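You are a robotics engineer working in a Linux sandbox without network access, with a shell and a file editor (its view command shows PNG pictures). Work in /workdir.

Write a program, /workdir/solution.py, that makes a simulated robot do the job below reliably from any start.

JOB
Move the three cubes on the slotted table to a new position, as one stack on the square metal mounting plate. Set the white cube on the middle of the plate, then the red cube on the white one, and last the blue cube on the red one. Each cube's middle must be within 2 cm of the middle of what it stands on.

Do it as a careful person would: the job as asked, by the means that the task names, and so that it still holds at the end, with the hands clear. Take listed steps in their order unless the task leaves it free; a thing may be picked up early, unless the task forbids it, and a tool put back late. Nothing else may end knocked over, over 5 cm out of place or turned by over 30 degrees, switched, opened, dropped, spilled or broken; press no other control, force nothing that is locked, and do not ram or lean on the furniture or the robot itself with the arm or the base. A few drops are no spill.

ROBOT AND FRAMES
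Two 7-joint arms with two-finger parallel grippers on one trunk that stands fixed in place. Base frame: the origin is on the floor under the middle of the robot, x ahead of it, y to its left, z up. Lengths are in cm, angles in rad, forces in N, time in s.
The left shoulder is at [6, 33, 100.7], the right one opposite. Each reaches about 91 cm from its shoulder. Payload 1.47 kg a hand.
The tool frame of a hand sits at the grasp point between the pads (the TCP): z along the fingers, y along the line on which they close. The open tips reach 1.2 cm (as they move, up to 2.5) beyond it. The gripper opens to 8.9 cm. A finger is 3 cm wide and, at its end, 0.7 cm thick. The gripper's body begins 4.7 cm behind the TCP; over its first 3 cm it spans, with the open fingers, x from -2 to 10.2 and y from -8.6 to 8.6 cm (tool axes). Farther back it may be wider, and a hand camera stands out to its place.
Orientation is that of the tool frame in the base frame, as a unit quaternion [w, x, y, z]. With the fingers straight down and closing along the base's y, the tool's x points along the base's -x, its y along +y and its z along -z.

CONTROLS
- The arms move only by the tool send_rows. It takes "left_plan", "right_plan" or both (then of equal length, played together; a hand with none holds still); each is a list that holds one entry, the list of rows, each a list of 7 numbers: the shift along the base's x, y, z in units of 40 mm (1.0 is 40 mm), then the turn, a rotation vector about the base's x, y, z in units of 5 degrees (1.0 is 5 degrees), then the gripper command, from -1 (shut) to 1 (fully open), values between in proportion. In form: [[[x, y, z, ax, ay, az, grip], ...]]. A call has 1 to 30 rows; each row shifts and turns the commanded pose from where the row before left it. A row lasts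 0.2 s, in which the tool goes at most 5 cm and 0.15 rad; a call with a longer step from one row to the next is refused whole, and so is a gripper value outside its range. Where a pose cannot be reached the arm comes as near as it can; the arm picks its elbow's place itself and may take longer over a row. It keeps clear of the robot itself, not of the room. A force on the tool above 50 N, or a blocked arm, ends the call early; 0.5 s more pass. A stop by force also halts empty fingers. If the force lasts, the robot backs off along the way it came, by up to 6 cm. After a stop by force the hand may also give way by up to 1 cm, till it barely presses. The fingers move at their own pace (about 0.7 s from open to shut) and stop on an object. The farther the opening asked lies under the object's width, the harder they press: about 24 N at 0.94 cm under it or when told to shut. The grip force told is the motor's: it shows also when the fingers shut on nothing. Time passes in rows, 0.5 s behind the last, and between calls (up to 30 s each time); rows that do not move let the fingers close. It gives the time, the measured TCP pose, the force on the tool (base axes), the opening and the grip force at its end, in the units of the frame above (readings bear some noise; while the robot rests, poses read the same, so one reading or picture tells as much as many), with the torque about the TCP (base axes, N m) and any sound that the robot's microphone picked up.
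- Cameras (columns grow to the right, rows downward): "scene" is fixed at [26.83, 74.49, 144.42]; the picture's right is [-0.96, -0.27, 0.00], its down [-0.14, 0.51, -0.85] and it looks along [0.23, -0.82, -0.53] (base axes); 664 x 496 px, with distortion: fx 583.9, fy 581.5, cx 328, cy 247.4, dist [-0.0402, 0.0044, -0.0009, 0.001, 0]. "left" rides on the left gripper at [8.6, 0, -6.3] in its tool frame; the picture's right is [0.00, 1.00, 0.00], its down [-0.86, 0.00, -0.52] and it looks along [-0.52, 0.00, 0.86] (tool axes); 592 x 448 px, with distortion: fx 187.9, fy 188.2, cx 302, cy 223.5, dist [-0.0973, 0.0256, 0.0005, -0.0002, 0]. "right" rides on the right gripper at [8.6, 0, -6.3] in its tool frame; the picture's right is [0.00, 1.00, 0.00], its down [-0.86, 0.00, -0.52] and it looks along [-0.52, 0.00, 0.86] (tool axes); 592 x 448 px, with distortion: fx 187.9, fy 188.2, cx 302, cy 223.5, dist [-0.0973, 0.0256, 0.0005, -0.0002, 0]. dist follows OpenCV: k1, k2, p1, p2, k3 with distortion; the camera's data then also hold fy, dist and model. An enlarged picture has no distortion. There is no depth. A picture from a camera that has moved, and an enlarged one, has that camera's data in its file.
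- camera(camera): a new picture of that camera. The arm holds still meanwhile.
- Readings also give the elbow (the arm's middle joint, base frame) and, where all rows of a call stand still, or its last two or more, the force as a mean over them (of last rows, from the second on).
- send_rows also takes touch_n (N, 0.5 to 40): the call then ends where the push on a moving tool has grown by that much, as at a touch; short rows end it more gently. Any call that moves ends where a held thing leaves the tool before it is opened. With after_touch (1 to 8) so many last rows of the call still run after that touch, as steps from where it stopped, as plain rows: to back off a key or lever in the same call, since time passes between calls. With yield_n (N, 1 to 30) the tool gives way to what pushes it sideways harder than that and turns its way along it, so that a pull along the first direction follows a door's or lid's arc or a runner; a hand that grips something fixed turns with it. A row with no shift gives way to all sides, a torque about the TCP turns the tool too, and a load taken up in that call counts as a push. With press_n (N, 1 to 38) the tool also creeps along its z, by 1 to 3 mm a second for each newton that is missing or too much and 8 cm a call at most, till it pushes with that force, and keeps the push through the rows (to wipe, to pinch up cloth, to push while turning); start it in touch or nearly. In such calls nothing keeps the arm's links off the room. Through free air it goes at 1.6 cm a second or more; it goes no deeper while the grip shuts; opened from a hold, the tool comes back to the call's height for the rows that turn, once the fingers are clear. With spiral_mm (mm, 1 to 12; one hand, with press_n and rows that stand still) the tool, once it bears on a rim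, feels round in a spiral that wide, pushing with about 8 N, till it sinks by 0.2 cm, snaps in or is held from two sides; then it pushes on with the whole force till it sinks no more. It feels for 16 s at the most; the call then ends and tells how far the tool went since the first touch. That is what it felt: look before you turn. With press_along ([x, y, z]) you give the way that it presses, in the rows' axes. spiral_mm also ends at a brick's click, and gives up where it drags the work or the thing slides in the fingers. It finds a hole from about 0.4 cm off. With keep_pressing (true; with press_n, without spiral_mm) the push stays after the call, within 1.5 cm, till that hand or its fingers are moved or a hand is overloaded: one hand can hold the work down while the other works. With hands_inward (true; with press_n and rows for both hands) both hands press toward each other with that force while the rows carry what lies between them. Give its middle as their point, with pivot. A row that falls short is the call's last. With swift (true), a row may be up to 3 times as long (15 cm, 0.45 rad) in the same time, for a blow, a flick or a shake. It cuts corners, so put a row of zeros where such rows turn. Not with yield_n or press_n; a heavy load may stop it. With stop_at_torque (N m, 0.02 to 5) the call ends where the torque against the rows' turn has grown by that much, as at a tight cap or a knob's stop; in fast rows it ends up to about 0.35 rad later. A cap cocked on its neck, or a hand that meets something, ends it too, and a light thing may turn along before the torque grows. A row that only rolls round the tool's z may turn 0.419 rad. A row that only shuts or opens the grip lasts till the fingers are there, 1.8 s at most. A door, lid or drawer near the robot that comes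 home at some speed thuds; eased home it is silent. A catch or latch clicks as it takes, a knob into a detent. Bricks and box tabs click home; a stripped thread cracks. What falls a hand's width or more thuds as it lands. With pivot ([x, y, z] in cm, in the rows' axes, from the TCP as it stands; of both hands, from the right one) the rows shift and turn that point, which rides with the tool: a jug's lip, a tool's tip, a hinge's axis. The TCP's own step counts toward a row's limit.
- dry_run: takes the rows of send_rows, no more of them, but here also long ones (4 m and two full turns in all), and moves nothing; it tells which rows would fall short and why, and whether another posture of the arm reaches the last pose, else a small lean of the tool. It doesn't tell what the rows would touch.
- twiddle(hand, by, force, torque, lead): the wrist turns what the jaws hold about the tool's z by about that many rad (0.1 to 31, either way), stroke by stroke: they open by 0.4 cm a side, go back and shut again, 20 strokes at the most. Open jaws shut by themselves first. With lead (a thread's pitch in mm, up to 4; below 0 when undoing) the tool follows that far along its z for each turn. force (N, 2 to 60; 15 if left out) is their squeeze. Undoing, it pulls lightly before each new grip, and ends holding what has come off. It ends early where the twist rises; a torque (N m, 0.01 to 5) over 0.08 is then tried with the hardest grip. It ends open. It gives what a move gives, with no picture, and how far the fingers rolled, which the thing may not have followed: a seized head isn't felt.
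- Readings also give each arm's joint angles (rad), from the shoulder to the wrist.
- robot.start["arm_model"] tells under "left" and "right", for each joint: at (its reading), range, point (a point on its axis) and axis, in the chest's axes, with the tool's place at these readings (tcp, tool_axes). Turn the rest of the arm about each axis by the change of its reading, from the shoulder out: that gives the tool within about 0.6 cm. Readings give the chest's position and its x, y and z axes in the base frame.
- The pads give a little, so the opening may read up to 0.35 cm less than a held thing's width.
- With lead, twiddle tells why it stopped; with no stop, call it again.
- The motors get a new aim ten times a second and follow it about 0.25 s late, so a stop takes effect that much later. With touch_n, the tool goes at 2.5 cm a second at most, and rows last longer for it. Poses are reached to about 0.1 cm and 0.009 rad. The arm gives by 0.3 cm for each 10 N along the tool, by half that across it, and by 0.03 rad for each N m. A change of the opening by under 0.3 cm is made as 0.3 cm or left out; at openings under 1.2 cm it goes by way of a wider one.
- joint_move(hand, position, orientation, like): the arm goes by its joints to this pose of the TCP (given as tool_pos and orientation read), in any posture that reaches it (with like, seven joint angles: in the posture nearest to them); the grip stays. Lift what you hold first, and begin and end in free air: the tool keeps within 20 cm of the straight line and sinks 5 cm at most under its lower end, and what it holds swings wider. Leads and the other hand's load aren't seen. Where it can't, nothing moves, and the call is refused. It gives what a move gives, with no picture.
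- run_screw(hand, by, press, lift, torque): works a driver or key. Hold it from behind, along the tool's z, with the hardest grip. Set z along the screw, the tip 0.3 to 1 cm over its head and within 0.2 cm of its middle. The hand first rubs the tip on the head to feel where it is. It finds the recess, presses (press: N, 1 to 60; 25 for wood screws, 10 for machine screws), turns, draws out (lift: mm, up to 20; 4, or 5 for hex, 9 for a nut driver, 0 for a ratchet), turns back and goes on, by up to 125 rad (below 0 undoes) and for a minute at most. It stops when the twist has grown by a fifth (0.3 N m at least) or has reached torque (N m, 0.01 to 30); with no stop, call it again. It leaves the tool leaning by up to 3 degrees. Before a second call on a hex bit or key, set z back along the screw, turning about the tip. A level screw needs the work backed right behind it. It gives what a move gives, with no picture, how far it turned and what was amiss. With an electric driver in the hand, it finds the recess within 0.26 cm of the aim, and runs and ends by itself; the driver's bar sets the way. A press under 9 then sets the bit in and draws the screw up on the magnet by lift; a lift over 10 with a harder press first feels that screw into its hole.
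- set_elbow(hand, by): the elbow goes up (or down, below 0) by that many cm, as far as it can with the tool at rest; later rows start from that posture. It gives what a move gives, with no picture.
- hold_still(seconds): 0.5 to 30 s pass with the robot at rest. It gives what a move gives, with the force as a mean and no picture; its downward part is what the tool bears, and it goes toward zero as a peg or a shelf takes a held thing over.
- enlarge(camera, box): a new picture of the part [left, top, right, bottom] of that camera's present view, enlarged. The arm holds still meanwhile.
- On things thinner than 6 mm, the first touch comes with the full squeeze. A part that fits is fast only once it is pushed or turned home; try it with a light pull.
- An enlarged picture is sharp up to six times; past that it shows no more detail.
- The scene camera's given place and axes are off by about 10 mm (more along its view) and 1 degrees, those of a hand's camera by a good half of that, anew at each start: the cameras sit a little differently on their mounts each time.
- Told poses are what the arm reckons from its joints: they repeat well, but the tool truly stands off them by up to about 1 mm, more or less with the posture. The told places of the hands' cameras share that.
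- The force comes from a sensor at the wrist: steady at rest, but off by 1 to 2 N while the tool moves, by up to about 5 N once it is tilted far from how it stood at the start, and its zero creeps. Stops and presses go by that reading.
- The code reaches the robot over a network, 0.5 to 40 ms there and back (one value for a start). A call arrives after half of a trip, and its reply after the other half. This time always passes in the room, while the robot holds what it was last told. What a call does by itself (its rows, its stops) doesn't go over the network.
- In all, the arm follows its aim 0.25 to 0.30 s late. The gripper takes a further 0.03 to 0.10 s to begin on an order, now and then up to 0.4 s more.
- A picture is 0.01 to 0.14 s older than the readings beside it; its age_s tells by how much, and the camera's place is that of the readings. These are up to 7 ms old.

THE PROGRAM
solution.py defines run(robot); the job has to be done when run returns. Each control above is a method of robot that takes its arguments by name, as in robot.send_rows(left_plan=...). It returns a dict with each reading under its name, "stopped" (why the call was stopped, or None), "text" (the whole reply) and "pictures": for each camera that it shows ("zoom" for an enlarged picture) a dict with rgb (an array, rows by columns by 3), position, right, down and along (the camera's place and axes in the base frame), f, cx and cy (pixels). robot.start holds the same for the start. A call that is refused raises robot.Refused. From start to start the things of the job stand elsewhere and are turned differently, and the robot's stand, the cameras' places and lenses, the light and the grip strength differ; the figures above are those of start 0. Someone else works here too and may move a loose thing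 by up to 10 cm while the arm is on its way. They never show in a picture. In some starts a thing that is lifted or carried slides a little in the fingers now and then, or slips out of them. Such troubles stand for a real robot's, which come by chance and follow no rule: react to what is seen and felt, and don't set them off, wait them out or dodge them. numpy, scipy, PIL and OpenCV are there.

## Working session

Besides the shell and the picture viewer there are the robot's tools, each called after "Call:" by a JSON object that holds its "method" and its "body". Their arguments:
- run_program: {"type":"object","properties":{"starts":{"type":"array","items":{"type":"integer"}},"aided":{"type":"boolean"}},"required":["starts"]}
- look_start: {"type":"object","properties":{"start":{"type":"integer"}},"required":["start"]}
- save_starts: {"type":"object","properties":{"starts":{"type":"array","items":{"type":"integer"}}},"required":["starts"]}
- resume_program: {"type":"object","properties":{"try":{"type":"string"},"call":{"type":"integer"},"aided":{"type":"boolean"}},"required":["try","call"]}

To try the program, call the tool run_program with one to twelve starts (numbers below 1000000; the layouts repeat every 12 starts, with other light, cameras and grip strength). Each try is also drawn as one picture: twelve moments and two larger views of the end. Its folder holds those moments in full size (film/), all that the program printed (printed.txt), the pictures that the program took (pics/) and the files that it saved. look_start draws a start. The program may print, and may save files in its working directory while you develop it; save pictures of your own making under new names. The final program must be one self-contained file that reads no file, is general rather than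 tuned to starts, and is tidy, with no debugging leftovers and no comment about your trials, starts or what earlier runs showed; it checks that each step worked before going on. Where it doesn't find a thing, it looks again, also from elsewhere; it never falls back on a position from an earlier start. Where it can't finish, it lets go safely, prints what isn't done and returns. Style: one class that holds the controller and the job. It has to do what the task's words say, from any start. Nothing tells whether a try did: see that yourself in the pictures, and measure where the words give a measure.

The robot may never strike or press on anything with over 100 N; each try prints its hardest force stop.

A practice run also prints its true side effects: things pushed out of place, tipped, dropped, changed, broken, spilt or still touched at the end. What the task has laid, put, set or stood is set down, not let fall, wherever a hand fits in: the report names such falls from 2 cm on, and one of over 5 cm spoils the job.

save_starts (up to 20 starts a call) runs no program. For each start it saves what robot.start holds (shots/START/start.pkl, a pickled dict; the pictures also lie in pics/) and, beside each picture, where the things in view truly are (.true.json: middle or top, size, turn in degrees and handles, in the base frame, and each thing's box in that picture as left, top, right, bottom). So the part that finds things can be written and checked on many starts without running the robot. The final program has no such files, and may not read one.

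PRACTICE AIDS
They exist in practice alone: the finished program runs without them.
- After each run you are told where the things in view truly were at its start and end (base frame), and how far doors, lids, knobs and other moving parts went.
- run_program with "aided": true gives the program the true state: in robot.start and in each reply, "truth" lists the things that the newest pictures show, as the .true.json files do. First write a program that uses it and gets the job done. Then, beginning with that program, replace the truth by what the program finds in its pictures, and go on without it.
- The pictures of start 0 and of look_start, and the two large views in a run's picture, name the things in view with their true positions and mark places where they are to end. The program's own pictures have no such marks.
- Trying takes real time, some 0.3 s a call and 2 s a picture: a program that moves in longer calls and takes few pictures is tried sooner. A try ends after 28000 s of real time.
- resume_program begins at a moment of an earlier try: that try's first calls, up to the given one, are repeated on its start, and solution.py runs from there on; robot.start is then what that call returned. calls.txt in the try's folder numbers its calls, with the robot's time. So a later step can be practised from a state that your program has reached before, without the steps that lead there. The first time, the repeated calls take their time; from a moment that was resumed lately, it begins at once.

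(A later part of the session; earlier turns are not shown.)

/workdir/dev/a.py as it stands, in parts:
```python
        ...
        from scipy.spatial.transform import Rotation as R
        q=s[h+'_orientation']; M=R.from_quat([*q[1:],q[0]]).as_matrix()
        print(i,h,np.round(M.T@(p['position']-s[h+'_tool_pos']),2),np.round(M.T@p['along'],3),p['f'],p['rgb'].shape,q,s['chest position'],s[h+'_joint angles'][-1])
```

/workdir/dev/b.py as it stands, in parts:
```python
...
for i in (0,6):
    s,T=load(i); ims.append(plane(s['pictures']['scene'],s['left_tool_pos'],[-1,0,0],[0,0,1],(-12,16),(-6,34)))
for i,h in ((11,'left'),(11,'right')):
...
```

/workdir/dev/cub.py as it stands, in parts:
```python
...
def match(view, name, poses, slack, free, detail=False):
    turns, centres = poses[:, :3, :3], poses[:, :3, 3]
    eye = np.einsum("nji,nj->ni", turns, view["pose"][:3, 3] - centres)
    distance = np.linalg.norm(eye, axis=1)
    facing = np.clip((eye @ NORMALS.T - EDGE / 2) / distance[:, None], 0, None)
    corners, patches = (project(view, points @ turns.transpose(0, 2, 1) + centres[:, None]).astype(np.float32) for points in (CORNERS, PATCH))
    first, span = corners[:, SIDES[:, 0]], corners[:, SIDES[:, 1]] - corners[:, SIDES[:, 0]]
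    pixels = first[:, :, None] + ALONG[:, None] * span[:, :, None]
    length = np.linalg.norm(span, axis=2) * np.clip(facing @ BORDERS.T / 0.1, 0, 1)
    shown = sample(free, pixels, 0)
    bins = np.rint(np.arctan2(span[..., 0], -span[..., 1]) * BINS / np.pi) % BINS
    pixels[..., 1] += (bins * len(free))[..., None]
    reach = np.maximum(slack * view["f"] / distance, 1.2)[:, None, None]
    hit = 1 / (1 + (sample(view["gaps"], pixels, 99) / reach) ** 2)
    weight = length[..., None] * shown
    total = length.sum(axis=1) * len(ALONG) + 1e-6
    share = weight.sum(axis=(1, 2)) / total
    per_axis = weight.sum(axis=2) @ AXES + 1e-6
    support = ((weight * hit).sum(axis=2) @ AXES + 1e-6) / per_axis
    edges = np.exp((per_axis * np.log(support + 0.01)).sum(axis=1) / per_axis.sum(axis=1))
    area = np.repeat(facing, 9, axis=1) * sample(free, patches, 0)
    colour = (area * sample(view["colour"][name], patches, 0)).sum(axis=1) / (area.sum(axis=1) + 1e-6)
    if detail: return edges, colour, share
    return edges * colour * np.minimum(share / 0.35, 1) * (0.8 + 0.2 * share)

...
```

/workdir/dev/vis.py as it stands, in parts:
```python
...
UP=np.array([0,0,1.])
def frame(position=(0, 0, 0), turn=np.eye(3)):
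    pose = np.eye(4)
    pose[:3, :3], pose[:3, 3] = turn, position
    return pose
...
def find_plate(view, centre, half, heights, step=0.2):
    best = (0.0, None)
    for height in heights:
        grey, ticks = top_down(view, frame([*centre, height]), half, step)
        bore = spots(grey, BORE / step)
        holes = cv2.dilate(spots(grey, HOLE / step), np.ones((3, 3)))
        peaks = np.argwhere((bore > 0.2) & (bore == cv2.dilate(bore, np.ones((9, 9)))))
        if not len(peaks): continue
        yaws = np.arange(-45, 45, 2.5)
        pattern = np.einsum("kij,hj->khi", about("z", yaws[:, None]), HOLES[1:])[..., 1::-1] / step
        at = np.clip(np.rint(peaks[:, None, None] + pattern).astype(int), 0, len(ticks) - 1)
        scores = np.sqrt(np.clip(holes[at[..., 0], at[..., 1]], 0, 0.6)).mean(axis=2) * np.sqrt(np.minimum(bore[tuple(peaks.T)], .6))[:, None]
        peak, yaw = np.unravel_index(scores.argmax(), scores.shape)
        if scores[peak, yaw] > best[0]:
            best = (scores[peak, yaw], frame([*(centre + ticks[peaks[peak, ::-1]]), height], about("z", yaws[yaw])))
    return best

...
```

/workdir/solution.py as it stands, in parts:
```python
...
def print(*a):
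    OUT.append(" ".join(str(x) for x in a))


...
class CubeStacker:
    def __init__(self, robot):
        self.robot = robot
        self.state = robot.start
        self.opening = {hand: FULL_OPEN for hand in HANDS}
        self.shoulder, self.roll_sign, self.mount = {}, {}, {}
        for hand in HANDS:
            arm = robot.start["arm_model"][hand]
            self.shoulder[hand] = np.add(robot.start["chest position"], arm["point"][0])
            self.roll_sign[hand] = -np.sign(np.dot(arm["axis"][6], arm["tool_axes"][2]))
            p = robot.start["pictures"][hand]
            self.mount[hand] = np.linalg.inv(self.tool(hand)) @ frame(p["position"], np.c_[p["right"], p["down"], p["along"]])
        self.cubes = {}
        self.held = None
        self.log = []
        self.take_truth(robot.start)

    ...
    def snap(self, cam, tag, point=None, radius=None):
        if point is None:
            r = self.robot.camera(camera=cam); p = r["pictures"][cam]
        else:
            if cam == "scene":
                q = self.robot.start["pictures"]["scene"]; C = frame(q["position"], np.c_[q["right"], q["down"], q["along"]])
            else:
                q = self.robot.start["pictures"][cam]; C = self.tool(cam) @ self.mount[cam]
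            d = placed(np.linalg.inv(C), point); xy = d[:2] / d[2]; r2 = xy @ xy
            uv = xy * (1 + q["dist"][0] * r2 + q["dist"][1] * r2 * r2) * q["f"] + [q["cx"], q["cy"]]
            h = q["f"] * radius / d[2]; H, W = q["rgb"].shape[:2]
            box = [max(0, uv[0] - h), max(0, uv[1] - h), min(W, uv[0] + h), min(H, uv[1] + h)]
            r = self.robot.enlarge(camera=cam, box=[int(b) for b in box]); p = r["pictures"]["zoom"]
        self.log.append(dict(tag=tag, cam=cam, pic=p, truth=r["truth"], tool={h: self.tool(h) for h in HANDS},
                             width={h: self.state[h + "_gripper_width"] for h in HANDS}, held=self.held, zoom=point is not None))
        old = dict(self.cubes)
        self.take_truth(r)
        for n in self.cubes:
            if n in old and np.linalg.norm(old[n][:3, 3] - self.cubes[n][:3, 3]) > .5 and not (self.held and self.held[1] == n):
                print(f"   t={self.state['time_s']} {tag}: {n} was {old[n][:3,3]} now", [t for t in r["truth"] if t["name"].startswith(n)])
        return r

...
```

```bash
cd /workdir/dev; cat > final.py <<'E'
"""Stack the white, the red and the blue cube on the middle of the mounting plate.

The plate is found by its holes, which also serve to calibrate the hand cameras.
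A cube is found by fitting its edges and its colour to enlarged pictures.
Lengths are in cm and angles in degrees; a pose is a 4 x 4 matrix in the base frame.
"""
import itertools

import cv2
import numpy as np
from scipy.optimize import least_squares
from scipy.spatial.transform import Rotation

ORDER = ("white", "red", "blue")
HANDS = ("left", "right")
UP = np.array([0.0, 0.0, 1.0])

# The plate: half its size, the radii of its bore and small holes, and their places (bore first).
PLATE_HALF = np.array([10.0, 10.0, 0.75])
BORE, HOLE = 1.2, 0.4
HOLES = 4.66 * np.array([[0, 0, 0], [-1, -1, 0], [-1, 1, 0], [1, -1, 0], [1, 1, 0]])

# A cube: its corners, its edges as pairs of corners, each edge's faces and axis, points on its faces.
SIZE = 5.0
CORNERS = (SIZE / 2 - 0.03) * np.array(list(itertools.product((-1, 1), repeat=3)))
NORMALS = np.r_[np.eye(3), -np.eye(3)]
EDGES = np.array([(a, b) for a, b in itertools.combinations(range(8), 2) if a ^ b in (1, 2, 4)])
EDGE_FACES = CORNERS[EDGES].mean(axis=1) @ NORMALS.T > 1
EDGE_AXES = CORNERS[EDGES[:, 0]] != CORNERS[EDGES[:, 1]]
FACE_POINTS = np.array([SIZE / 2 * n + a * np.roll(n, 1) + b * np.roll(n, 2)
                        for n in NORMALS for a, b in itertools.product((-1.5, 0, 1.5), repeat=2)])
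SYMMETRIES = Rotation.create_group("O").as_matrix()

DIRECTIONS = 16            # classes of edge direction in a picture
LIKELY, SURE = 0.3, 0.68   # scores from which a fit is worth a closer look, and is believed
OPEN, NARROW = 8.9, 7.0    # finger openings round a cube
GRIP_RISE = 0.7            # the TCP grips this far above a cube's middle
HOVER = 9.0                # height above a grasp from which the cube is measured
TRAVEL = 10.5              # least height of a travelling TCP above the table
TOLERANCE = 1.2            # a cube farther than this from its place is set again
ROUNDS = 10                # surveys of the table before the job is given up


# ---------------------------------------------------------------- geometry

def frame(position=(0, 0, 0), turn=np.eye(3)):
    pose = np.eye(4)
    pose[:3, :3], pose[:3, 3] = turn, position
    return pose


def about(axis, degrees):
    return Rotation.from_euler(axis, degrees, degrees=True).as_matrix()


def nudge(step):
    """The pose of a shift and a rotation vector, six numbers in all."""
    return frame(step[:3], Rotation.from_rotvec(step[3:], degrees=True).as_matrix())


def shifted(pose, shift):
    return frame(pose[:3, 3] + shift, pose[:3, :3])


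def raised(pose, height):
    return shifted(pose, height * UP)


def placed(pose, points):
    return np.asarray(points) @ pose[:3, :3].T + pose[:3, 3]


def wrapped(angle, period=360.0):
    return (angle + period / 2) % period - period / 2


def distance(a, b, axes=3):
    """How far two poses lie apart; with axes=2, as seen from above."""
    return np.linalg.norm(a[:axes, 3] - b[:axes, 3])


def turn_between(a, b):
    return np.degrees(Rotation.from_matrix(a[:3, :3].T @ b[:3, :3]).magnitude())


def aligned(cube, like):
    """The same cube, with its axes named so that they lie nearest to those of another pose."""
    turns = cube[:3, :3] @ SYMMETRIES
    return frame(cube[:3, 3], turns[(turns * like[:3, :3]).sum(axis=(1, 2)).argmax()])


def tool_turn(heading, lean):
    """Fingers down and leaning toward the heading, on which side the camera is."""
    return about("z", heading) @ about("y", -lean) @ about("x", 180)


# ---------------------------------------------------------------- pictures

def camera_pose(picture):
    axes = np.c_[picture["right"], picture["down"], picture["along"]]
    return frame(picture["position"], Rotation.from_matrix(axes).as_matrix())


def project(view, points):
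    local = (points - view["pose"][:3, 3]) @ view["pose"][:3, :3]
    return view["f"] * local[..., :2] / np.maximum(local[..., 2:], 0.5) + view["centre"]


def sample(image, pixels, outside=0):
    flat = pixels.reshape(len(pixels), -1, 2).astype(np.float32)
    return cv2.remap(image, flat, None, cv2.INTER_LINEAR, borderValue=outside).reshape(pixels.shape[:-1])


def top_down(view, plane, half, step):
    """A square of a plane in grey, as seen from straight above, and its pixels' coordinates."""
    ticks = np.arange(-half, half + step / 2, step)
    x, y = np.meshgrid(ticks, ticks)
    pixels = project(view, placed(plane, np.dstack([x, y, 0 * x])))
    return sample(view["rgb"].mean(axis=2, dtype=np.float32), pixels), ticks


def dark_spots(grey, radius):
    """How much darker each pixel is than all of a ring round it."""
    smooth = cv2.GaussianBlur(grey, (0, 0), radius / 3)
    reach = round(1.5 * radius + 1.5)
    ring = cv2.circle(np.zeros((2 * reach + 1,) * 2, np.uint8), (reach, reach), reach, 1)
    return 1 - (smooth + 3) / (cv2.erode(smooth, ring) + 3)


def find_plate(views, centre, half, heights, step):
    """The pose of the plate's top where its hole pattern shows best, or None."""
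    yaws = np.arange(-45, 45, 2.5)
    pattern = np.einsum("kij,hj->khi", about("z", yaws[:, None]), HOLES[1:])[..., 1::-1] / step
    best, plate = 0.22, None
    for view, height in itertools.product(views, heights):
        grey, ticks = top_down(view, frame([*centre, height]), half, step)
        bore = dark_spots(grey, BORE / step)
        holes = cv2.dilate(dark_spots(grey, HOLE / step), np.ones((3, 3)))
        peaks = np.argwhere((bore > 0.2) & (bore == cv2.dilate(bore, np.ones((9, 9)))))
        if not len(peaks):
            continue
        at = np.clip(np.rint(peaks[:, None, None] + pattern).astype(int), 0, len(ticks) - 1)
        scores = np.sqrt(np.clip(holes[at[..., 0], at[..., 1]], 0, 0.6)).mean(axis=2)
        scores *= np.sqrt(np.minimum(bore[tuple(peaks.T)], 0.6))[:, None]
        peak, yaw = np.unravel_index(scores.argmax(), scores.shape)
        if scores[peak, yaw] > best:
            best = scores[peak, yaw]
            plate = frame([*(centre + ticks[peaks[peak, ::-1]]), height], about("z", yaws[yaw]))
    return plate


def find_holes(view, plate, step=0.04):
    """The holes that show near their expected places, and the pixels of their middles."""
    holes, pixels = [], []
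    for hole in HOLES:
        radius, plane = HOLE if hole.any() else BORE, plate @ frame(hole)
        grey, ticks = top_down(view, plane, 2 * radius + 1, step)
        response = dark_spots(grey, radius / step)
        row, column = np.unravel_index(response.argmax(), grey.shape)
        if response[row, column] < 0.15:
            continue
        smooth = cv2.GaussianBlur(grey, (0, 0), 1.0)
        x, y = np.meshgrid(ticks, ticks)
        far = np.hypot(x - ticks[column], y - ticks[row]) / radius
        rim = (far > 1.5) & (far < 1.9)
        basis = np.dstack([x, y, np.ones_like(x)])
        ground = basis @ np.linalg.lstsq(basis[rim], smooth[rim], rcond=None)[0]
        depth = 1 - smooth / np.maximum(ground, 1)
        weight = np.clip((depth / depth[far < 1].max() - 0.15) / 0.25, 0, 1) * (far < 1.5)
        holes.append(hole)
        pixels.append(project(view, placed(plane, [np.average(c, weights=weight) for c in (x, y, 0 * x)])))
    return np.array(holes), np.array(pixels)


def fit_plate(sightings, plate, doubt):
    """The plate's pose and the error of the camera's mount that explain the sighted holes best."""
    def unpack(values):
        return plate @ nudge([*values[:3], 0, 0, values[3]]), nudge(values[4:10])

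    def misfit(values):
        pose, correction = unpack(values)
        errors = [values[:4] / doubt, values[4:10] / [0.35, 0.35, 0.65, 0.35, 0.35, 0.35], values[10:] / 0.07]
        for (view, holes, pixels), arm_error in zip(sightings, values[10:].reshape(-1, 3)):
            seen = project({**view, "pose": view["pose"] @ correction}, placed(pose, holes) + arm_error)
            errors.append((seen - pixels).ravel() / 0.5)
        return np.concatenate(errors)

    return unpack(least_squares(misfit, np.zeros(10 + 3 * len(sightings)), loss="soft_l1").x)


def edge_gaps(rgb):
    """Each pixel's distance to the nearest straight edge: one map a direction, one below the other."""
    tone = cv2.GaussianBlur(np.log(rgb.astype(np.float32) + 15), (0, 0), 1.3)
    gx, gy = (cv2.Sobel(tone, cv2.CV_32F, *order, scale=1 / 8) for order in ((1, 0), (0, 1)))
    xx, xy, yy = (cv2.GaussianBlur(p.mean(axis=2), (0, 0), 0.7) for p in (gx * gx, gx * gy, gy * gy))
    angle, strength = np.arctan2(2 * xy, xx - yy) / 2, np.sqrt(np.hypot(2 * xy, xx - yy))
    strength = np.minimum(20 * strength / (np.percentile(strength, 35) + 1e-4), 2e4)
    lines = cv2.Canny(np.int16(strength * np.cos(angle)), np.int16(strength * np.sin(angle)), 45, 75, L2gradient=True)
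    maps = []
    for direction in np.arange(DIRECTIONS) * np.pi / DIRECTIONS:
        pieces = lines * (np.abs(wrapped(angle - direction, np.pi)) < 0.25)
        _, labels, stats, _ = cv2.connectedComponentsWithStats(pieces)
        straight = (stats[:, cv2.CC_STAT_AREA] >= 8)[labels] & (labels > 0)
        maps.append(cv2.distanceTransform(np.uint8(~straight), cv2.DIST_L2, 5))
    return np.vstack(maps)


def likeness(rgb, pixels_per_cm):
    """How well each pixel suits each cube, from 0 to 1. White is what is neither coloured nor a slot."""
    r, g, b = cv2.split(cv2.GaussianBlur(rgb.astype(np.float32), (0, 0), 1.5) + 4)
    red = np.clip((r / np.maximum(g, b) - 1.35) / 0.3, 0, 1)
    blue = np.clip((b / r - 1.35) / 0.4, 0, 1) * np.clip((b / g - 1.1) / 0.2, 0, 1)
    grey = (r + g + b) / 3
    filled = cv2.morphologyEx(grey, cv2.MORPH_CLOSE, np.ones((int(1.6 * pixels_per_cm) | 1,) * 2))
    slot = np.clip((0.8 - grey / filled) / 0.2, 0, 1)
    white = (1 - red) * (1 - blue) * (1 - slot) * np.clip((grey - 20) / 20, 0, 1)
    return {"white": white, "red": red, "blue": blue}


def unhidden(view, others, height):
    """Mask of the pixels where none of the other cubes hides a cube that lies at this height."""
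    mask = np.pad(np.ones(np.subtract(view["rgb"].shape[:2], 4), np.float32), 2)
    for cube in others:
        if cube[2, 3] > height + SIZE / 2:
            cv2.fillConvexPoly(mask, cv2.convexHull(np.int32(project(view, placed(cube, 0.96 * CORNERS)))), 0)
    return mask


def match(view, name, poses, slack, mask):
    """Scores from 0 to 1 for poses of a cube, whose edges may miss those in the view by the slack."""
    turns, centres = poses[:, :3, :3], poses[:, :3, 3]
    eye = np.einsum("nji,nj->ni", turns, view["pose"][:3, 3] - centres)
    away = np.linalg.norm(eye, axis=1, keepdims=True)
    facing = np.maximum(eye @ NORMALS.T - SIZE / 2, 0) / away
    corners, faces = (project(view, points @ turns.transpose(0, 2, 1) + centres[:, None]).astype(np.float32)
                      for points in (CORNERS, FACE_POINTS))

    first = corners[:, EDGES[:, 0]]
    span = corners[:, EDGES[:, 1]] - first
    pixels = first[:, :, None] + np.linspace(0.08, 0.92, 8, dtype=np.float32)[:, None] * span[:, :, None]
    length = np.linalg.norm(span, axis=2) * np.minimum(facing @ EDGE_FACES.T / 0.1, 1)
    weight = length[..., None] * sample(mask, pixels)
    shown = weight.mean(axis=2).sum(axis=1) / (length.sum(axis=1) + 1e-6)

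    direction = np.rint(np.arctan2(span[..., 0], -span[..., 1]) * DIRECTIONS / np.pi) % DIRECTIONS
    pixels[..., 1] += (direction * len(mask))[..., None]
    reach = np.maximum(slack * view["f"] / away, 1.2)[..., None]
    hit = 1 / (1 + (sample(view["gaps"], pixels, 99) / reach) ** 2)
    per_axis = weight.sum(axis=2) @ EDGE_AXES + 1e-6
    support = (weight * hit).sum(axis=2) @ EDGE_AXES / per_axis
    edges = np.exp(np.average(np.log(support + 0.01), axis=1, weights=per_axis))

    area = np.repeat(facing, 9, axis=1) * sample(mask, faces) + 1e-9
    colour = np.average(sample(view["likeness"][name], faces), axis=1, weights=area)
    return edges * colour * np.minimum(shown / 0.35, 1) * (0.8 + 0.2 * shown)


def refine(view, name, pose, spread, mask, rounds=8, count=120, axes=np.eye(3)):
    """Score and pose of the best fit near a pose; spread gives the doubt along and about the axes."""
    def stepped(steps):
        poses = np.tile(pose, (len(steps), 1, 1))
        poses[:, :3, :3] = Rotation.from_rotvec(steps[:, 3:] @ axes.T, degrees=True).as_matrix() @ pose[:3, :3]
        poses[:, :3, 3] += steps[:, :3] @ axes.T
        return poses

    random = np.random.default_rng(0)
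    mean, cover = np.zeros(6), np.diag(np.square(spread))
    for slack in np.geomspace(max(spread[:3]) / 2, 0.06, rounds):
        steps = random.multivariate_normal(mean, cover, count, check_valid="ignore")
        best = steps[np.argsort(match(view, name, stepped(steps), slack, mask))[-count // 10:]]
        mean, cover = best.mean(axis=0), 0.7 * np.cov(best.T) + 0.3 * cover
    result = stepped(mean[None])
    return match(view, name, result, 0.12, mask)[0], result[0]


# ---------------------------------------------------------------- the controller

class CubeStacker:
    """Finds the plate and the cubes and builds the stack. A step that fails raises RuntimeError."""

    def __init__(self, robot):
        self.robot = robot
        self.state = robot.start
        self.setbacks = (RuntimeError, robot.Refused)
        self.opening = {hand: OPEN for hand in HANDS}
        self.correction = {camera: np.eye(4) for camera in robot.start["pictures"]}
        self.shoulder, self.roll_sign, self.mount = {}, {}, {}
        for hand in HANDS:
            arm = robot.start["arm_model"][hand]
            self.shoulder[hand] = np.add(robot.start["chest position"], arm["point"][0])
            self.roll_sign[hand] = -np.sign(np.dot(arm["axis"][6], arm["tool_axes"][2]))
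            self.mount[hand] = np.linalg.inv(self.tool(hand)) @ camera_pose(robot.start["pictures"][hand])
        self.plate = None      # pose of the middle of the plate's top
        self.cubes = {}        # the last known pose of each cube
        self.doubted = set()   # cubes that have to be seen again before their pose counts
        self.held = None       # hand, name and pose in the tool frame of the cube being carried

    @property
    def table(self):
        return self.plate[2, 3] - 2 * PLATE_HALF[2]

    @property
    def near_hand(self):
        """The hand on the plate's side."""
        return min(HANDS, key=lambda hand: distance(frame(self.shoulder[hand]), self.plate))

    # ------------------------------------------------------------ the arm's geometry

    def tool(self, hand):
        w, x, y, z = self.state[hand + "_orientation"]
        return frame(self.state[hand + "_tool_pos"], Rotation.from_quat([x, y, z, w]).as_matrix())

    def width(self, hand):
        return self.state[hand + "_gripper_width"]

    def bearing(self, hand, point):
        x, y = point[:2] - self.shoulder[hand][:2]
        return np.degrees(np.arctan2(y, x))

    def twist(self, hand, pose):
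        """How far the hand's camera is turned from pointing away from the shoulder."""
        return wrapped(np.degrees(np.arctan2(pose[0, 1], -pose[1, 1])) - self.bearing(hand, pose[:3, 3]))

    def wrist(self, hand, pose):
        axis = pose[:3, 2]
        hub = pose[:3, 3] - 24.7 * axis
        inward = self.shoulder[hand] - hub
        inward -= axis * (inward @ axis)
        return hub + 7.6 * inward / np.linalg.norm(inward)

    def stretch(self, hand, pose):
        return np.linalg.norm(self.wrist(hand, pose) - self.shoulder[hand])

    def in_reach(self, hand, *poses):
        return all(24 < self.stretch(hand, pose) < 63 and abs(self.twist(hand, pose)) < 130 for pose in poses)

    def outline(self, hand, pose, opening, load):
        """Middles and radii of balls that cover the fingers, hand, camera, forearm and load."""
        side = opening / 2
        tip = 2.1 - 0.9 * (opening - SIZE) / (OPEN - SIZE)
        balls = [(x, sign * (side + r), z, r) for sign in (-1, 1) for x in (-1.1, 0, 1.1)
                 for z, r in ((tip - 0.4, 0.4), (0, 0.5), (-1.5, 0.7))]
        balls += [(0, sign * y, z, r) for sign in (-1, 1)
                  for y, z, r in ((side + 1.2, -3, 1.5), (side + 2.6, -6, 1.7), (3, -7.2, 2.5), (2, -11, 3.6))]
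        balls += [(0, 0, -7.2, 2.5), (-4.2, 0, -11, 2.2), (8.6, 0, -6.9, 2.3), (5.5, 0, -9.5, 1.5),
                  (0, 0, -16, 4.5), (0, 0, -21, 4.5)]
        if load is not None:
            balls += [(*point, 0.5) for point in placed(load, list(itertools.product((-2, 0, 2), repeat=3)))]
        balls = np.array(balls)
        wrist = self.wrist(hand, pose)
        forearm = wrist + np.outer([0, 0.1, 0.2], self.shoulder[hand] - wrist)
        return np.r_[placed(pose, balls[:, :3]), forearm], np.r_[balls[:, 3], [6.0] * 3]

    def clearance(self, hand, pose, opening, name=None, load=None):
        """The least gap to the table, the plate and all cubes but the named one."""
        centres, radii = self.outline(hand, pose, opening, load)
        boxes = [(cube, SIZE / 2) for other, cube in self.cubes.items() if other != name]
        boxes.append((raised(self.plate, -PLATE_HALF[2]), PLATE_HALF))
        gaps = [centres[:, 2] - self.table]
        for box, half in boxes:
            beyond = np.abs(placed(np.linalg.inv(box), centres)) - half
            gaps.append(np.linalg.norm(np.maximum(beyond, 0), axis=1) + np.minimum(beyond.max(axis=1), 0))
        return (np.min(gaps, axis=0) - radii).min()

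    def finger_room(self, hand, pose, name):
        """The opening with which the fingers fit round a cube in this pose, and the gap that is left."""
        for opening in (OPEN, NARROW):
            gap = self.clearance(hand, raised(pose, 0.6), opening, name)
            if gap > 0.9:
                break
        return opening, gap

    def above(self, pose):
        """The pose from which a carried cube is lowered to this one, or to which it is lifted."""
        return raised(pose, max(5.5, self.table + TRAVEL - pose[2, 3]))

    def lookout(self, pose):
        """A pose from which the camera sees past the carried cube to where this pose sets it down."""
        back = np.cross(pose[:3, 1], UP)
        return shifted(self.above(pose), 7 * back / np.linalg.norm(back))

    # ------------------------------------------------------------ motion

    def between(self, hand, start, goal, step=4.0, turn=0.12):
        """Poses along a line, turning the way that keeps the last joint within its range."""
        twists = [self.twist(hand, start), self.twist(hand, goal)]
        if abs(twists[0]) > 130:
            roll = self.roll_sign[hand] * np.degrees(self.state[hand + "_joint angles"][6])
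            twists[0] = roll + wrapped(twists[0] - roll)
        first, last = (twist + self.bearing(hand, pose[:3, 3]) for twist, pose in zip(twists, (start, goal)))
        rest = about("z", -first) @ start[:3, :3]
        swing = Rotation.from_matrix(about("z", -last) @ goal[:3, :3] @ rest.T).as_rotvec()
        shift = goal[:3, 3] - start[:3, 3]
        angle = np.hypot(np.radians(last - first), np.linalg.norm(swing))
        count = int(max(np.linalg.norm(shift) / step, angle / turn)) + 1
        return [frame(start[:3, 3] + s * shift,
                      about("z", first + s * (last - first)) @ Rotation.from_rotvec(s * swing).as_matrix() @ rest)
                for s in np.arange(1, count + 1) / count]

    def path(self, hand, start, stops, **pace):
        poses = [start]
        for stop in stops:
            poses += self.between(hand, poses[-1], stop, **pace)
        return poses

    def rows(self, hand, poses):
        grip = 2 * self.opening[hand] / OPEN - 1
        return [[*((b[:3, 3] - a[:3, 3]) / 4).tolist(),
                 *(Rotation.from_matrix(b[:3, :3] @ a[:3, :3].T).as_rotvec(degrees=True) / 5).tolist(), grip]
                for a, b in zip(poses, poses[1:])]

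    def route(self, hand, start, goal, name=None, load=None):
        """Stops on the lowest way to the goal that is in reach and clear of everything, or None."""
        opening = OPEN if load is None else SIZE
        for level, pull in itertools.product(self.table + np.arange(TRAVEL, 31, 2.5), (0, 0.15, 0.3)):
            first, last = (raised(pose, max(0.0, level - pose[2, 3])) for pose in (start, goal))
            line = self.between(hand, first, last)
            middle = line[(len(line) - 1) // 2]
            detour = [shifted(middle, (self.shoulder[hand] - middle[:3, 3]) * [pull, pull, 0])] if pull else []
            if all(22 < self.stretch(hand, pose) < 63.8 and self.clearance(hand, pose, opening, name, load) > 2
                   for pose in self.path(hand, first, detour + [last])[1:]):
                lift = [first] if distance(first, start) > 0.3 else []
                return lift + detour + [last] + ([goal] if level > goal[2, 3] else [])
        return None

    def feasible(self, hand, stops):
        rows = self.rows(hand, self.path(hand, self.tool(hand), stops, step=25, turn=0.8))
        try:
            return "short" not in self.robot.dry_run(**{hand + "_plan": [rows[:30]]})["text"]
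        except self.robot.Refused:
            return False

    def send(self, hand, rows, **options):
        """Play rows; tell whether they all ran."""
        for first in range(0, len(rows), 30):
            self.state = self.robot.send_rows(**{hand + "_plan": [rows[first:first + 30]]}, **options)
            if self.state["stopped"]:
                return False
        return True

    def move(self, hand, *stops):
        for stop in stops:
            if not self.send(hand, self.rows(hand, self.path(hand, self.tool(hand), [stop]))):
                raise RuntimeError(self.state["stopped"])
            if distance(self.tool(hand), stop) > 1 or turn_between(self.tool(hand), stop) > 5:
                raise RuntimeError(f"the {hand} hand fell short of its aim")

    def lower(self, hand, goal, step):
        """Go slowly toward the goal; tell whether a touch ended the way."""
        return not self.send(hand, self.rows(hand, self.path(hand, self.tool(hand), [goal], step=step)), touch_n=3.5)

    def set_opening(self, hand, opening):
        if opening != self.opening[hand]:
            self.opening[hand] = opening
            self.send(hand, self.rows(hand, [np.eye(4)] * 2))

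    def withdraw(self, hand):
        """Take an empty hand straight up out of the cubes, and open it."""
        self.set_opening(hand, max(self.opening[hand], NARROW))
        tool = self.tool(hand)
        if self.opening[hand] < OPEN or self.clearance(hand, tool, OPEN) < 2 or tool[2, 3] < self.table + TRAVEL - 1:
            self.move(hand, self.above(tool))
        self.set_opening(hand, OPEN)

    def park(self, hand):
        """Take an empty hand to the robot's side, out of the other one's way."""
        side = np.sign(self.shoulder[hand][1])
        goal = frame(self.shoulder[hand] + [30, 20 * side, 10], tool_turn(20 * side, 0))
        if distance(self.tool(hand), goal) > 2:
            stops = self.route(hand, self.tool(hand), goal)
            if not stops:
                raise RuntimeError(f"the {hand} hand has no free way back")
            self.move(hand, *stops)

    def make_room_for(self, hand):
        self.park(HANDS[1 - HANDS.index(hand)])

    def aim_camera(self, hand, point, away, twist, lean):
        """Look at a point from a distance, as near to this twist and lean as can be; tell if it worked."""
        self.make_room_for(hand)
        stances = itertools.product(range(-120, 121, 15), range(-10, 51, 10))
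        for turn, tilt in sorted(stances, key=lambda s: abs(s[0] - twist) + 2 * abs(s[1] - lean))[:50]:
            pose = frame(turn=tool_turn(self.bearing(hand, point) + turn, tilt))
            pose[:3, 3] = point - placed(pose @ self.mount[hand], [0, -0.1 * away, away])
            if self.in_reach(hand, pose) and self.clearance(hand, pose, OPEN) > 2.5:
                stops = self.route(hand, self.tool(hand), pose)
                if stops and self.feasible(hand, stops):
                    self.move(hand, *stops)
                    return True
        return False

    # ------------------------------------------------------------ seeing

    def view(self, camera, picture):
        """A picture without distortion, with its camera's calibrated pose."""
        rgb, f, cx, cy = (picture[key] for key in ("rgb", "f", "cx", "cy"))
        if picture.get("dist") is not None:
            lens, ideal = (np.array([[f, 0, cx], [0, fy, cy], [0, 0, 1]]) for fy in (picture["fy"], f))
            rgb = cv2.undistort(rgb, lens, np.array(picture["dist"], float), None, ideal)
        return {"rgb": rgb, "f": f, "centre": np.array([cx, cy]), "pose": camera_pose(picture) @ self.correction[camera]}

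    def zoom(self, hand, point, radius):
        """An enlarged view of what lies round a point, or None where the point is out of sight."""
        lens = self.robot.start["pictures"][hand]
        local = placed(np.linalg.inv(self.tool(hand) @ self.mount[hand]), point)
        if np.abs(local[:2]).max() > 1.4 * local[2]:
            return None
        slope = local[:2] / local[2]
        bent = slope * np.polyval([lens["dist"][1], lens["dist"][0], 1], slope @ slope)
        middle, half = lens["f"] * bent + [lens["cx"], lens["cy"]], lens["f"] * radius / local[2]
        box = np.clip([middle - half, middle + half], 0, lens["rgb"].shape[1::-1])
        if np.min(box[1] - box[0]) < 20:
            return None
        view = self.view(hand, self.robot.enlarge(camera=hand, box=box.astype(int).ravel().tolist())["pictures"]["zoom"])
        return {**view, "gaps": edge_gaps(view["rgb"]), "likeness": likeness(view["rgb"], view["f"] / local[2])}

    def first_views(self):
        """The views at the start, then new ones with the hands elsewhere at their present height."""
        yield [self.view(camera, picture) for camera, picture in self.robot.start["pictures"].items()]
        for (ahead, out), hand in itertools.product(((36, 8), (44, 0), (44, -15)), HANDS):
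            x, y, _ = self.shoulder[hand]
            height = self.robot.start[hand + "_tool_pos"][2]
            self.move(hand, frame([x + ahead, y + out * np.sign(y), height], tool_turn(0, 20)))
            yield [self.view(camera, self.robot.camera(camera=camera)["pictures"][camera]) for camera in (hand, "scene")]

    def sight_plate(self, hand, away, twist, lean):
        """Look at the plate from one side. Gives its rough pose and the sighting of its holes, or None."""
        middle = self.plate[:3, 3]
        view = self.aim_camera(hand, middle, away, twist, lean) and self.zoom(hand, middle, away / 2)
        plate = find_plate([view], middle[:2], 14, middle[2] + np.arange(-4.5, 5, 1.5), 0.1) if view else None
        if plate is None:
            return None
        plate = aligned(plate, self.plate)
        holes, pixels = find_holes(view, plate)
        return (plate, (view, holes, pixels)) if len(holes) >= 4 else None

    def locate_plate(self):
        """Find the plate from afar, and make sure of it in a view from straight above."""
        for views in self.first_views():
            self.plate = find_plate(views, np.array([60, 0]), 55, np.arange(70, 100, 2.5), 0.2)
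            if self.plate is None:
                continue
            away = max(30, self.tool(self.near_hand)[2, 3] + 8 - self.plate[2, 3])
            for twist in (0, 60):
                seen = self.sight_plate(self.near_hand, away, twist, 30)
                if seen:
                    self.plate, _ = fit_plate([seen[1]], seen[0], doubt=10)
                    return
        self.plate = None
        raise RuntimeError("the mounting plate was not found")

    def calibrate(self, hand, stances, needed, doubt):
        """Measure the plate and this hand's camera mount together, from several sides."""
        sightings = []
        for stance in stances:
            seen = self.sight_plate(hand, *stance)
            if seen:
                sightings.append(seen[1])
            if len(sightings) == needed:
                break
        if sightings:
            self.plate, self.correction[hand] = fit_plate(sightings, self.plate, doubt)

    def ground(self, points):
        """Heights of the middle of a cube that stands on the table or the plate at these points."""
        on_plate = np.abs(placed(np.linalg.inv(self.plate), points)[..., :2]).max(axis=-1) < PLATE_HALF[0]
        return np.where(on_plate, self.plate[2, 3], self.table) + SIZE / 2

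    def mask(self, view, name, height):
        others = [cube for other, cube in self.cubes.items() if other != name and other not in self.doubted]
        return unhidden(view, others, height)

    def search(self, view, name, point, half, count):
        """The best upright fits of a cube round a point, on the ground or on a pile, as scores and poses."""
        ticks = np.linspace(-half, half, int(2.2 * half) + 1)
        grid = point + np.array(list(itertools.product(ticks, ticks, [0])))
        grid[:, 2] = self.ground(grid)
        scores, poses = [], []
        for level in SIZE * np.arange(len(ORDER)):
            points = grid + level * UP
            points = points[sample(view["likeness"][name], project(view, points)[:, None])[:, 0] > 0.3]
            mask = self.mask(view, name, self.plate[2, 3] + level + SIZE / 2 - 1)
            for yaw in range(0, 90, 15) if len(points) else ():
                poses.append(np.tile(frame(turn=about("z", yaw)), (len(points), 1, 1)))
                poses[-1][:, :3, 3] = points
                scores.append(match(view, name, poses[-1], 0.4, mask))
        if not poses:
            return []
        scores, poses, fits = np.concatenate(scores), np.concatenate(poses), []
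        while len(fits) < count and scores.max() > LIKELY:
            seed = poses[scores.argmax()]
            scores[np.linalg.norm(poses[:, :3, 3] - seed[:3, 3], axis=1) < 1.7] = 0
            fits.append(refine(view, name, seed, [0.5, 0.5, 0.1, 0, 0, 6], self.mask(view, name, seed[2, 3])))
        return sorted(fits, key=lambda fit: -fit[0])

    def measure(self, hand, name, guess):
        """Fit a cube near a guess in a close view; tell whether it is there."""
        view = self.zoom(hand, guess[:3, 3], 8)
        if not view:
            return False
        fits = self.search(view, name, guess[:3, 3], 4, 4)
        fits.append(refine(view, name, guess, [0.3, 0.3, 0.2, 0, 0, 3], self.mask(view, name, guess[2, 3])))
        score, pose = max(fits, key=lambda fit: fit[0])
        if score < SURE + 0.1:
            mask = self.mask(view, name, pose[2, 3])
            tilted = refine(view, name, pose, [0.8, 0.8, 0.6, 12, 12, 8], mask, rounds=20, count=400)
            if tilted[0] - 0.1 > score:
                score, pose = tilted[0] - 0.1, tilted[1]
        if score > SURE:
            self.cubes[name] = aligned(pose, self.cubes.get(name, np.eye(4)))
            if self.cubes[name][2, 2] < 0.75:
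                self.cubes[name] = aligned(pose, np.eye(4))
            self.doubted.discard(name)
        return score > SURE

    def scan(self, hand, names, point, radius):
        """Look for these cubes round a point, the highest first; gives the names of those seen."""
        seen, overview = [], None
        for name in sorted(names, key=lambda name: -self.cubes.get(name, self.plate)[2, 3]):
            known = self.cubes.get(name)
            found = known is not None and distance(known, frame(point), 2) < radius and self.measure(hand, name, known)
            if not found:
                overview = overview or self.zoom(hand, point, radius)
                fits = self.search(overview, name, point, radius + 5, 10)[:3] if overview else []
                found = any(score > LIKELY and self.measure(hand, name, pose) for score, pose in fits)
            if found:
                seen.append(name)
        return seen

    def loose_cubes(self, pose, skip):
        """The cubes on the table that are near enough to this pose to have been pushed into the way."""
        return [name for name, cube in self.cubes.items()
                if name not in skip and cube[2, 3] < self.table + SIZE / 2 + 1 and distance(cube, pose, 2) < 22]

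    def survey(self):
        """See every cube anew, from one place after another, beginning where they were last known."""
        self.doubted = set(ORDER)
        for twist in (0, 60):
            stations = [(self.near_hand, self.plate[:3, 3] + 1.5 * SIZE * UP, 26, side - twist / 2, -10)
                        for side in (-90, 90)]
            stations += [(HANDS[y < 10], np.array([x, y, self.table]), 34, twist, 25)
                         for x, y in itertools.product((34, 54, 74), (-16, 5, 26, 47, 68))]
            while stations and self.doubted:
                hints = [self.cubes.get(name, frame([54, -8, 0])) for name in self.doubted]
                gaps = [min(distance(hint, frame(station[1]), 2) for hint in hints) for station in stations]
                hand, point, *stance = stations.pop(np.argmin(gaps))
                if self.aim_camera(hand, point, *stance):
                    self.scan(hand, list(self.doubted), point, 22)
        self.cubes = {name: cube for name, cube in self.cubes.items() if name not in self.doubted}

    def check_load(self):
        """Make sure that the cube is still held, and see how it sits in the fingers now."""
        hand, name, load = self.held
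        if abs(self.width(hand) - SIZE) > 0.6:
            raise RuntimeError(f"the {name} cube has slipped from the fingers")
        tool = self.tool(hand)
        view = self.zoom(hand, placed(tool, load[:3, 3]), 6)
        mask = unhidden(view, [], 0)
        score, cube = max((refine(view, name, raised(tool @ load, -sag), [0.5, 0.15, 0.5, 1, 5, 1], mask,
                                  rounds=12, count=250, axes=tool[:3, :3]) for sag in (0, 1.2)), key=lambda fit: fit[0])
        if score > SURE:
            self.held = hand, name, np.linalg.inv(tool) @ cube
        self.cubes[name] = tool @ self.held[2]
        return score > SURE

    # ------------------------------------------------------------ planning

    def place_of(self, name):
        """Where this cube belongs: on the plate's middle, or on the cube before it."""
        level = ORDER.index(name)
        return raised(self.cubes[ORDER[level - 1]], SIZE) if level else raised(self.plate, SIZE / 2)

    def unplaced(self):
        """The cubes from the first one on that is not known to stand in its place."""
        for level, name in enumerate(ORDER):
            if name not in self.cubes or distance(self.cubes[name], self.place_of(name)) > TOLERANCE:
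                return ORDER[level:]
        return ()

    def next_transfer(self):
        """The cube to move next, and whether it goes onto the stack or just out of the way."""
        name, *later = self.unplaced()
        later = [other for other in later if other in self.cubes]
        place = self.place_of(name)
        in_the_way = [other for other in later if distance(self.cubes[other], place, 2) < 8]
        if not self.grasps(name, place):
            in_the_way += [other for other in later if distance(self.cubes[other], self.cubes[name], 2) < 10]
        wanted = self.cubes[(in_the_way + [name])[0]]
        pile = [other for other in [name] + later if distance(self.cubes[other], wanted, 2) < 4.5]
        top = max(pile, key=lambda other: self.cubes[other][2, 3])
        return top, top == name and not in_the_way

    def free_spots(self, name):
        """Poses on the table that both hands reach, clear of the plate and the other cubes, best first."""
        spots = []
        for x, y in itertools.product((38, 44, 50, 56), (-14, -8, -2, 4, 10)):
            point = np.array([x, y, self.table + SIZE / 2])
            spot = frame(point, about("z", self.bearing(self.near_hand, point)))
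            room = min([14] + [distance(cube, spot, 2) for other, cube in self.cubes.items() if other != name])
            if room > 9 and np.abs(placed(np.linalg.inv(self.plate), point)[:2]).max() > PLATE_HALF[0] + 6:
                spots.append((np.hypot(x - 48, y) - 3 * room, spot))
        return [spot for _, spot in sorted(spots, key=lambda entry: entry[0])]

    def set_downs(self, hand, name, load, places):
        """Tool poses that set a cube held like this down on one of the places, best first."""
        for place in places:
            poses = [place @ frame(turn=about("z", 90 * k)) @ np.linalg.inv(load) for k in range(4)]
            for pose in sorted(poses, key=lambda pose: abs(self.twist(hand, pose))):
                if (self.in_reach(hand, pose, self.above(pose), self.lookout(pose))
                        and self.finger_room(hand, pose, name)[1] > 0.2):
                    yield pose

    def grasps(self, name, place):
        """Ways to take a cube, best first: hand, tool pose and whether it gets to the place at one go."""
        cube, options = self.cubes[name], []
        for hand, quarter, lean in itertools.product(HANDS, range(4), (0, 10, 20, 30, 40, 50, -15, -25)):
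            grasp = cube @ frame(GRIP_RISE * UP, tool_turn(90 * quarter, lean))
            if not self.in_reach(hand, grasp, raised(grasp, HOVER)):
                continue
            opening, gap = self.finger_room(hand, grasp, name)
            if gap < 0.2:
                continue
            direct = place is not None and any(True for _ in self.set_downs(hand, name, np.linalg.inv(grasp) @ cube, [place]))
            cost = (abs(lean) + 2 * max(0, abs(lean) - 30) + 0.1 * abs(self.twist(hand, grasp))
                    + 3 * max(0, self.stretch(hand, raised(grasp, HOVER)) - 60)
                    + 10 * (opening < OPEN) + 60 * max(0, 1 - gap) + 60 * (not direct))
            options.append((cost, hand, grasp, direct))
        return [option[1:] for option in sorted(options, key=lambda option: option[0])]

    def carry_route(self, hand, start, name, load, places, lead_in=()):
        """Stops that take a held cube to the lookout before one of the places, and the set-down pose."""
        for pose in itertools.islice(self.set_downs(hand, name, load, places), 6):
            stops = self.route(hand, start, self.lookout(pose), name, load)
            if stops and self.feasible(hand, [*lead_in, *stops, self.above(pose), pose]):
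                return stops, pose
        return None

    # ------------------------------------------------------------ the job

    def approach(self, name, place):
        """Hover over a cube with the best grasp whose whole way is free. Gives that grasp."""
        for hand, grasp, direct in self.grasps(name, place)[:12]:
            self.make_room_for(hand)
            stops = self.route(hand, self.tool(hand), raised(grasp, HOVER))
            load, places = np.linalg.inv(grasp) @ self.cubes[name], [place] if direct else self.free_spots(name)
            if stops and self.carry_route(hand, self.above(grasp), name, load, places, [*stops, grasp, self.above(grasp)]):
                self.move(hand, *stops)
                return hand, grasp, direct
        raise RuntimeError(f"there is no way to take the {name} cube")

    def pick_up(self, name, place):
        """Take a cube, following it if it has been moved; tell whether it can go straight to the place."""
        for _ in range(4):
            expected = self.cubes[name]
            hand, grasp, direct = self.approach(name, place)
            if name not in self.scan(hand, [name] + self.loose_cubes(expected, [name]), expected[:3, 3], 15):
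                raise RuntimeError(f"the {name} cube is not where it was")
            cube = self.cubes[name]
            grasp = cube @ np.linalg.inv(expected) @ grasp
            opening, gap = self.finger_room(hand, grasp, name)
            if distance(cube, expected) < 1 and turn_between(cube, expected) < 6 and gap > 0.1:
                break
        else:
            raise RuntimeError(f"the {name} cube does not stay in one place")

        self.set_opening(hand, opening)
        if self.lower(hand, raised(grasp, HOVER - 2), 0.5) or self.lower(hand, grasp, 0.5):
            raise RuntimeError(f"the hand met something on its way down to the {name} cube")
        if not self.measure(hand, name, cube) or distance(self.cubes[name], cube) > 0.9:
            raise RuntimeError(f"the {name} cube is not between the fingers")
        self.set_opening(hand, 0)
        if abs(self.width(hand) - SIZE) > 0.5:
            raise RuntimeError(f"the fingers did not close on the {name} cube")
        load = np.linalg.inv(self.tool(hand)) @ self.cubes[name]
        load[1, 3] = 0
        self.held = hand, name, load
        self.move(hand, self.above(grasp))
        return direct

    def check_place(self, name, pose, on_stack):
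        """From the lookout, see that the place is free and sound. Gives the pose that the cube is to take."""
        hand, _, load = self.held
        place = pose @ load
        below = ORDER[:ORDER.index(name)] if on_stack else ()
        self.scan(hand, self.loose_cubes(place, [name]), place[:3, 3], 15)
        if below:
            if not self.measure(hand, below[-1], self.cubes[below[-1]]) or below[-1] in self.unplaced():
                raise RuntimeError(f"the {below[-1]} cube is no longer in its place")
            place = aligned(self.place_of(name), place)
        if self.clearance(hand, raised(place @ np.linalg.inv(load), 1.5), NARROW, name, load) < 0.6:
            raise RuntimeError(f"the place for the {name} cube is not free")
        return place

    def put_down(self, on_stack):
        """Carry the held cube to the stack or to a free spot, set it down by touch and let go."""
        self.check_load()
        hand, name, load = self.held
        way = self.carry_route(hand, self.tool(hand), name, load, [self.place_of(name)] if on_stack else self.free_spots(name))
        if not way:
            raise RuntimeError(f"there is no way to set the {name} cube down")
        self.move(hand, *way[0])
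        self.cubes[name] = self.tool(hand) @ load
        place = self.check_place(name, way[1], on_stack)
        self.move(hand, self.above(place @ np.linalg.inv(load)))
        for _ in range(4):
            self.check_load()
            pose = place @ np.linalg.inv(self.held[2])
            touched = self.lower(hand, raised(pose, 1.5), 0.5) or self.lower(hand, raised(pose, -1), 0.2)
            seen = self.check_load()
            height = self.cubes[name][2, 3] - place[2, 3]
            if touched and distance(self.cubes[name], place, 2) < 0.6 and abs(height) < (0.6 if seen else 1.5):
                break
            self.move(hand, raised(self.tool(hand), 2.5))
        else:
            raise RuntimeError(f"the {name} cube does not come to rest in its place")
        self.release()
        if not self.measure(hand, name, self.cubes[name]):
            raise RuntimeError(f"the {name} cube is not seen where it was set down")

    def release(self):
        """Open the fingers round the cube that now stands, and go up from it."""
        hand, name, load = self.held
        self.cubes[name] = self.tool(hand) @ load
        self.set_opening(hand, self.finger_room(hand, self.tool(hand), name)[0])
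        self.held = None
        self.withdraw(hand)

    def recover(self):
        """After a failed step, leave both hands empty and above the cubes."""
        if self.held:
            hand, name, load = self.held
            self.state = self.robot.hold_still(seconds=1)
            if self.width(hand) > 1:
                try:
                    self.put_down(on_stack=False)
                except self.setbacks as reason:
                    print(f"Setback: {reason}.")
        if self.held:
            point = placed(self.tool(hand), load[:3, 3])
            rest = frame([*point[:2], self.ground(point)])
            if self.width(hand) > 1:
                self.lower(hand, raised(self.tool(hand), rest[2, 3] - point[2] - 1), 0.3)
                self.release()
            else:
                self.cubes[name], self.held = rest, None
        for hand in HANDS:
            self.withdraw(hand)

    def build(self):
        """One round: see where everything is, then move cubes till the stack stands. Tells if any was moved."""
        self.survey()
        for count in range(8):
            left = self.unplaced()
            if not left or left[0] not in self.cubes:
                return count > 0
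            name, on_stack = self.next_transfer()
            direct = self.pick_up(name, self.place_of(name) if on_stack else None)
            self.put_down(direct)
        return True

    def attempt(self, step, *arguments):
        """Run a step; where it fails, say why. Tells whether it ran through."""
        try:
            step(*arguments)
            return True
        except self.setbacks as reason:
            print(f"Setback: {reason}.")
            return False

    def run(self):
        pass
E
```

```text
(no output)
```

Call:
{"method": "run_program", "body": {"starts": [0,505], "aided": true}}

```text
start 0: the program ran to its end; ended at 168 s after 134 calls; force stops 0; side effects: none; picture: runs/006_start0/film.png
truly, at the start (base frame, cm): white cube middle [77.6, -14.1, 87.5], turned -173.0 degrees; mounting plate top [61.5, 24.8, 86.5], turned 90.0 degrees; red cube middle [47.8, 1.6, 87.5], turned 73.0 degrees; blue cube middle [76.9, -2.1, 87.5], turned 156.0 degrees
truly, at the end (base frame, cm): white cube middle [61.6, 24.8, 89.0], turned 180.0 degrees; mounting plate top [61.5, 24.8, 86.5], turned 90.0 degrees; red cube middle [61.6, 24.8, 94.0], turned 90.0 degrees; blue cube middle [61.6, 24.7, 99.0], turned 180.0 degrees
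The stack stands. Off the middle of what they stand on: white 0.1 cm, red 0.0 cm, blue 0.1 cm
time 167.8 cpu 25 calls 134

start 505: the program ran to its end; ended at 137 s after 97 calls; force stops 0; side effects: none; picture: runs/006_start505/film.png
truly, at the start (base frame, cm): white cube middle [51.5, -27.7, 87.5], turned 66.0 degrees; mounting plate top [61.5, 19.9, 86.5], turned 90.0 degrees; red cube middle [39.1, -7.8, 87.5], turned 132.0 degrees; blue cube middle [71.6, 2.2, 87.5], turned -65.0 degrees
truly, at the end (base frame, cm): white cube middle [61.4, 20.0, 89.0], turned 90.0 degrees; mounting plate top [61.5, 19.9, 86.5], turned 90.0 degrees; red cube middle [61.5, 20.0, 94.0], turned 180.0 degrees; blue cube middle [61.4, 20.1, 99.0], turned 0.0 degrees
The stack stands. Off the middle of what they stand on: white 0.1 cm, red 0.1 cm, blue 0.2 cm
time 137.2 cpu 15 calls 97
```

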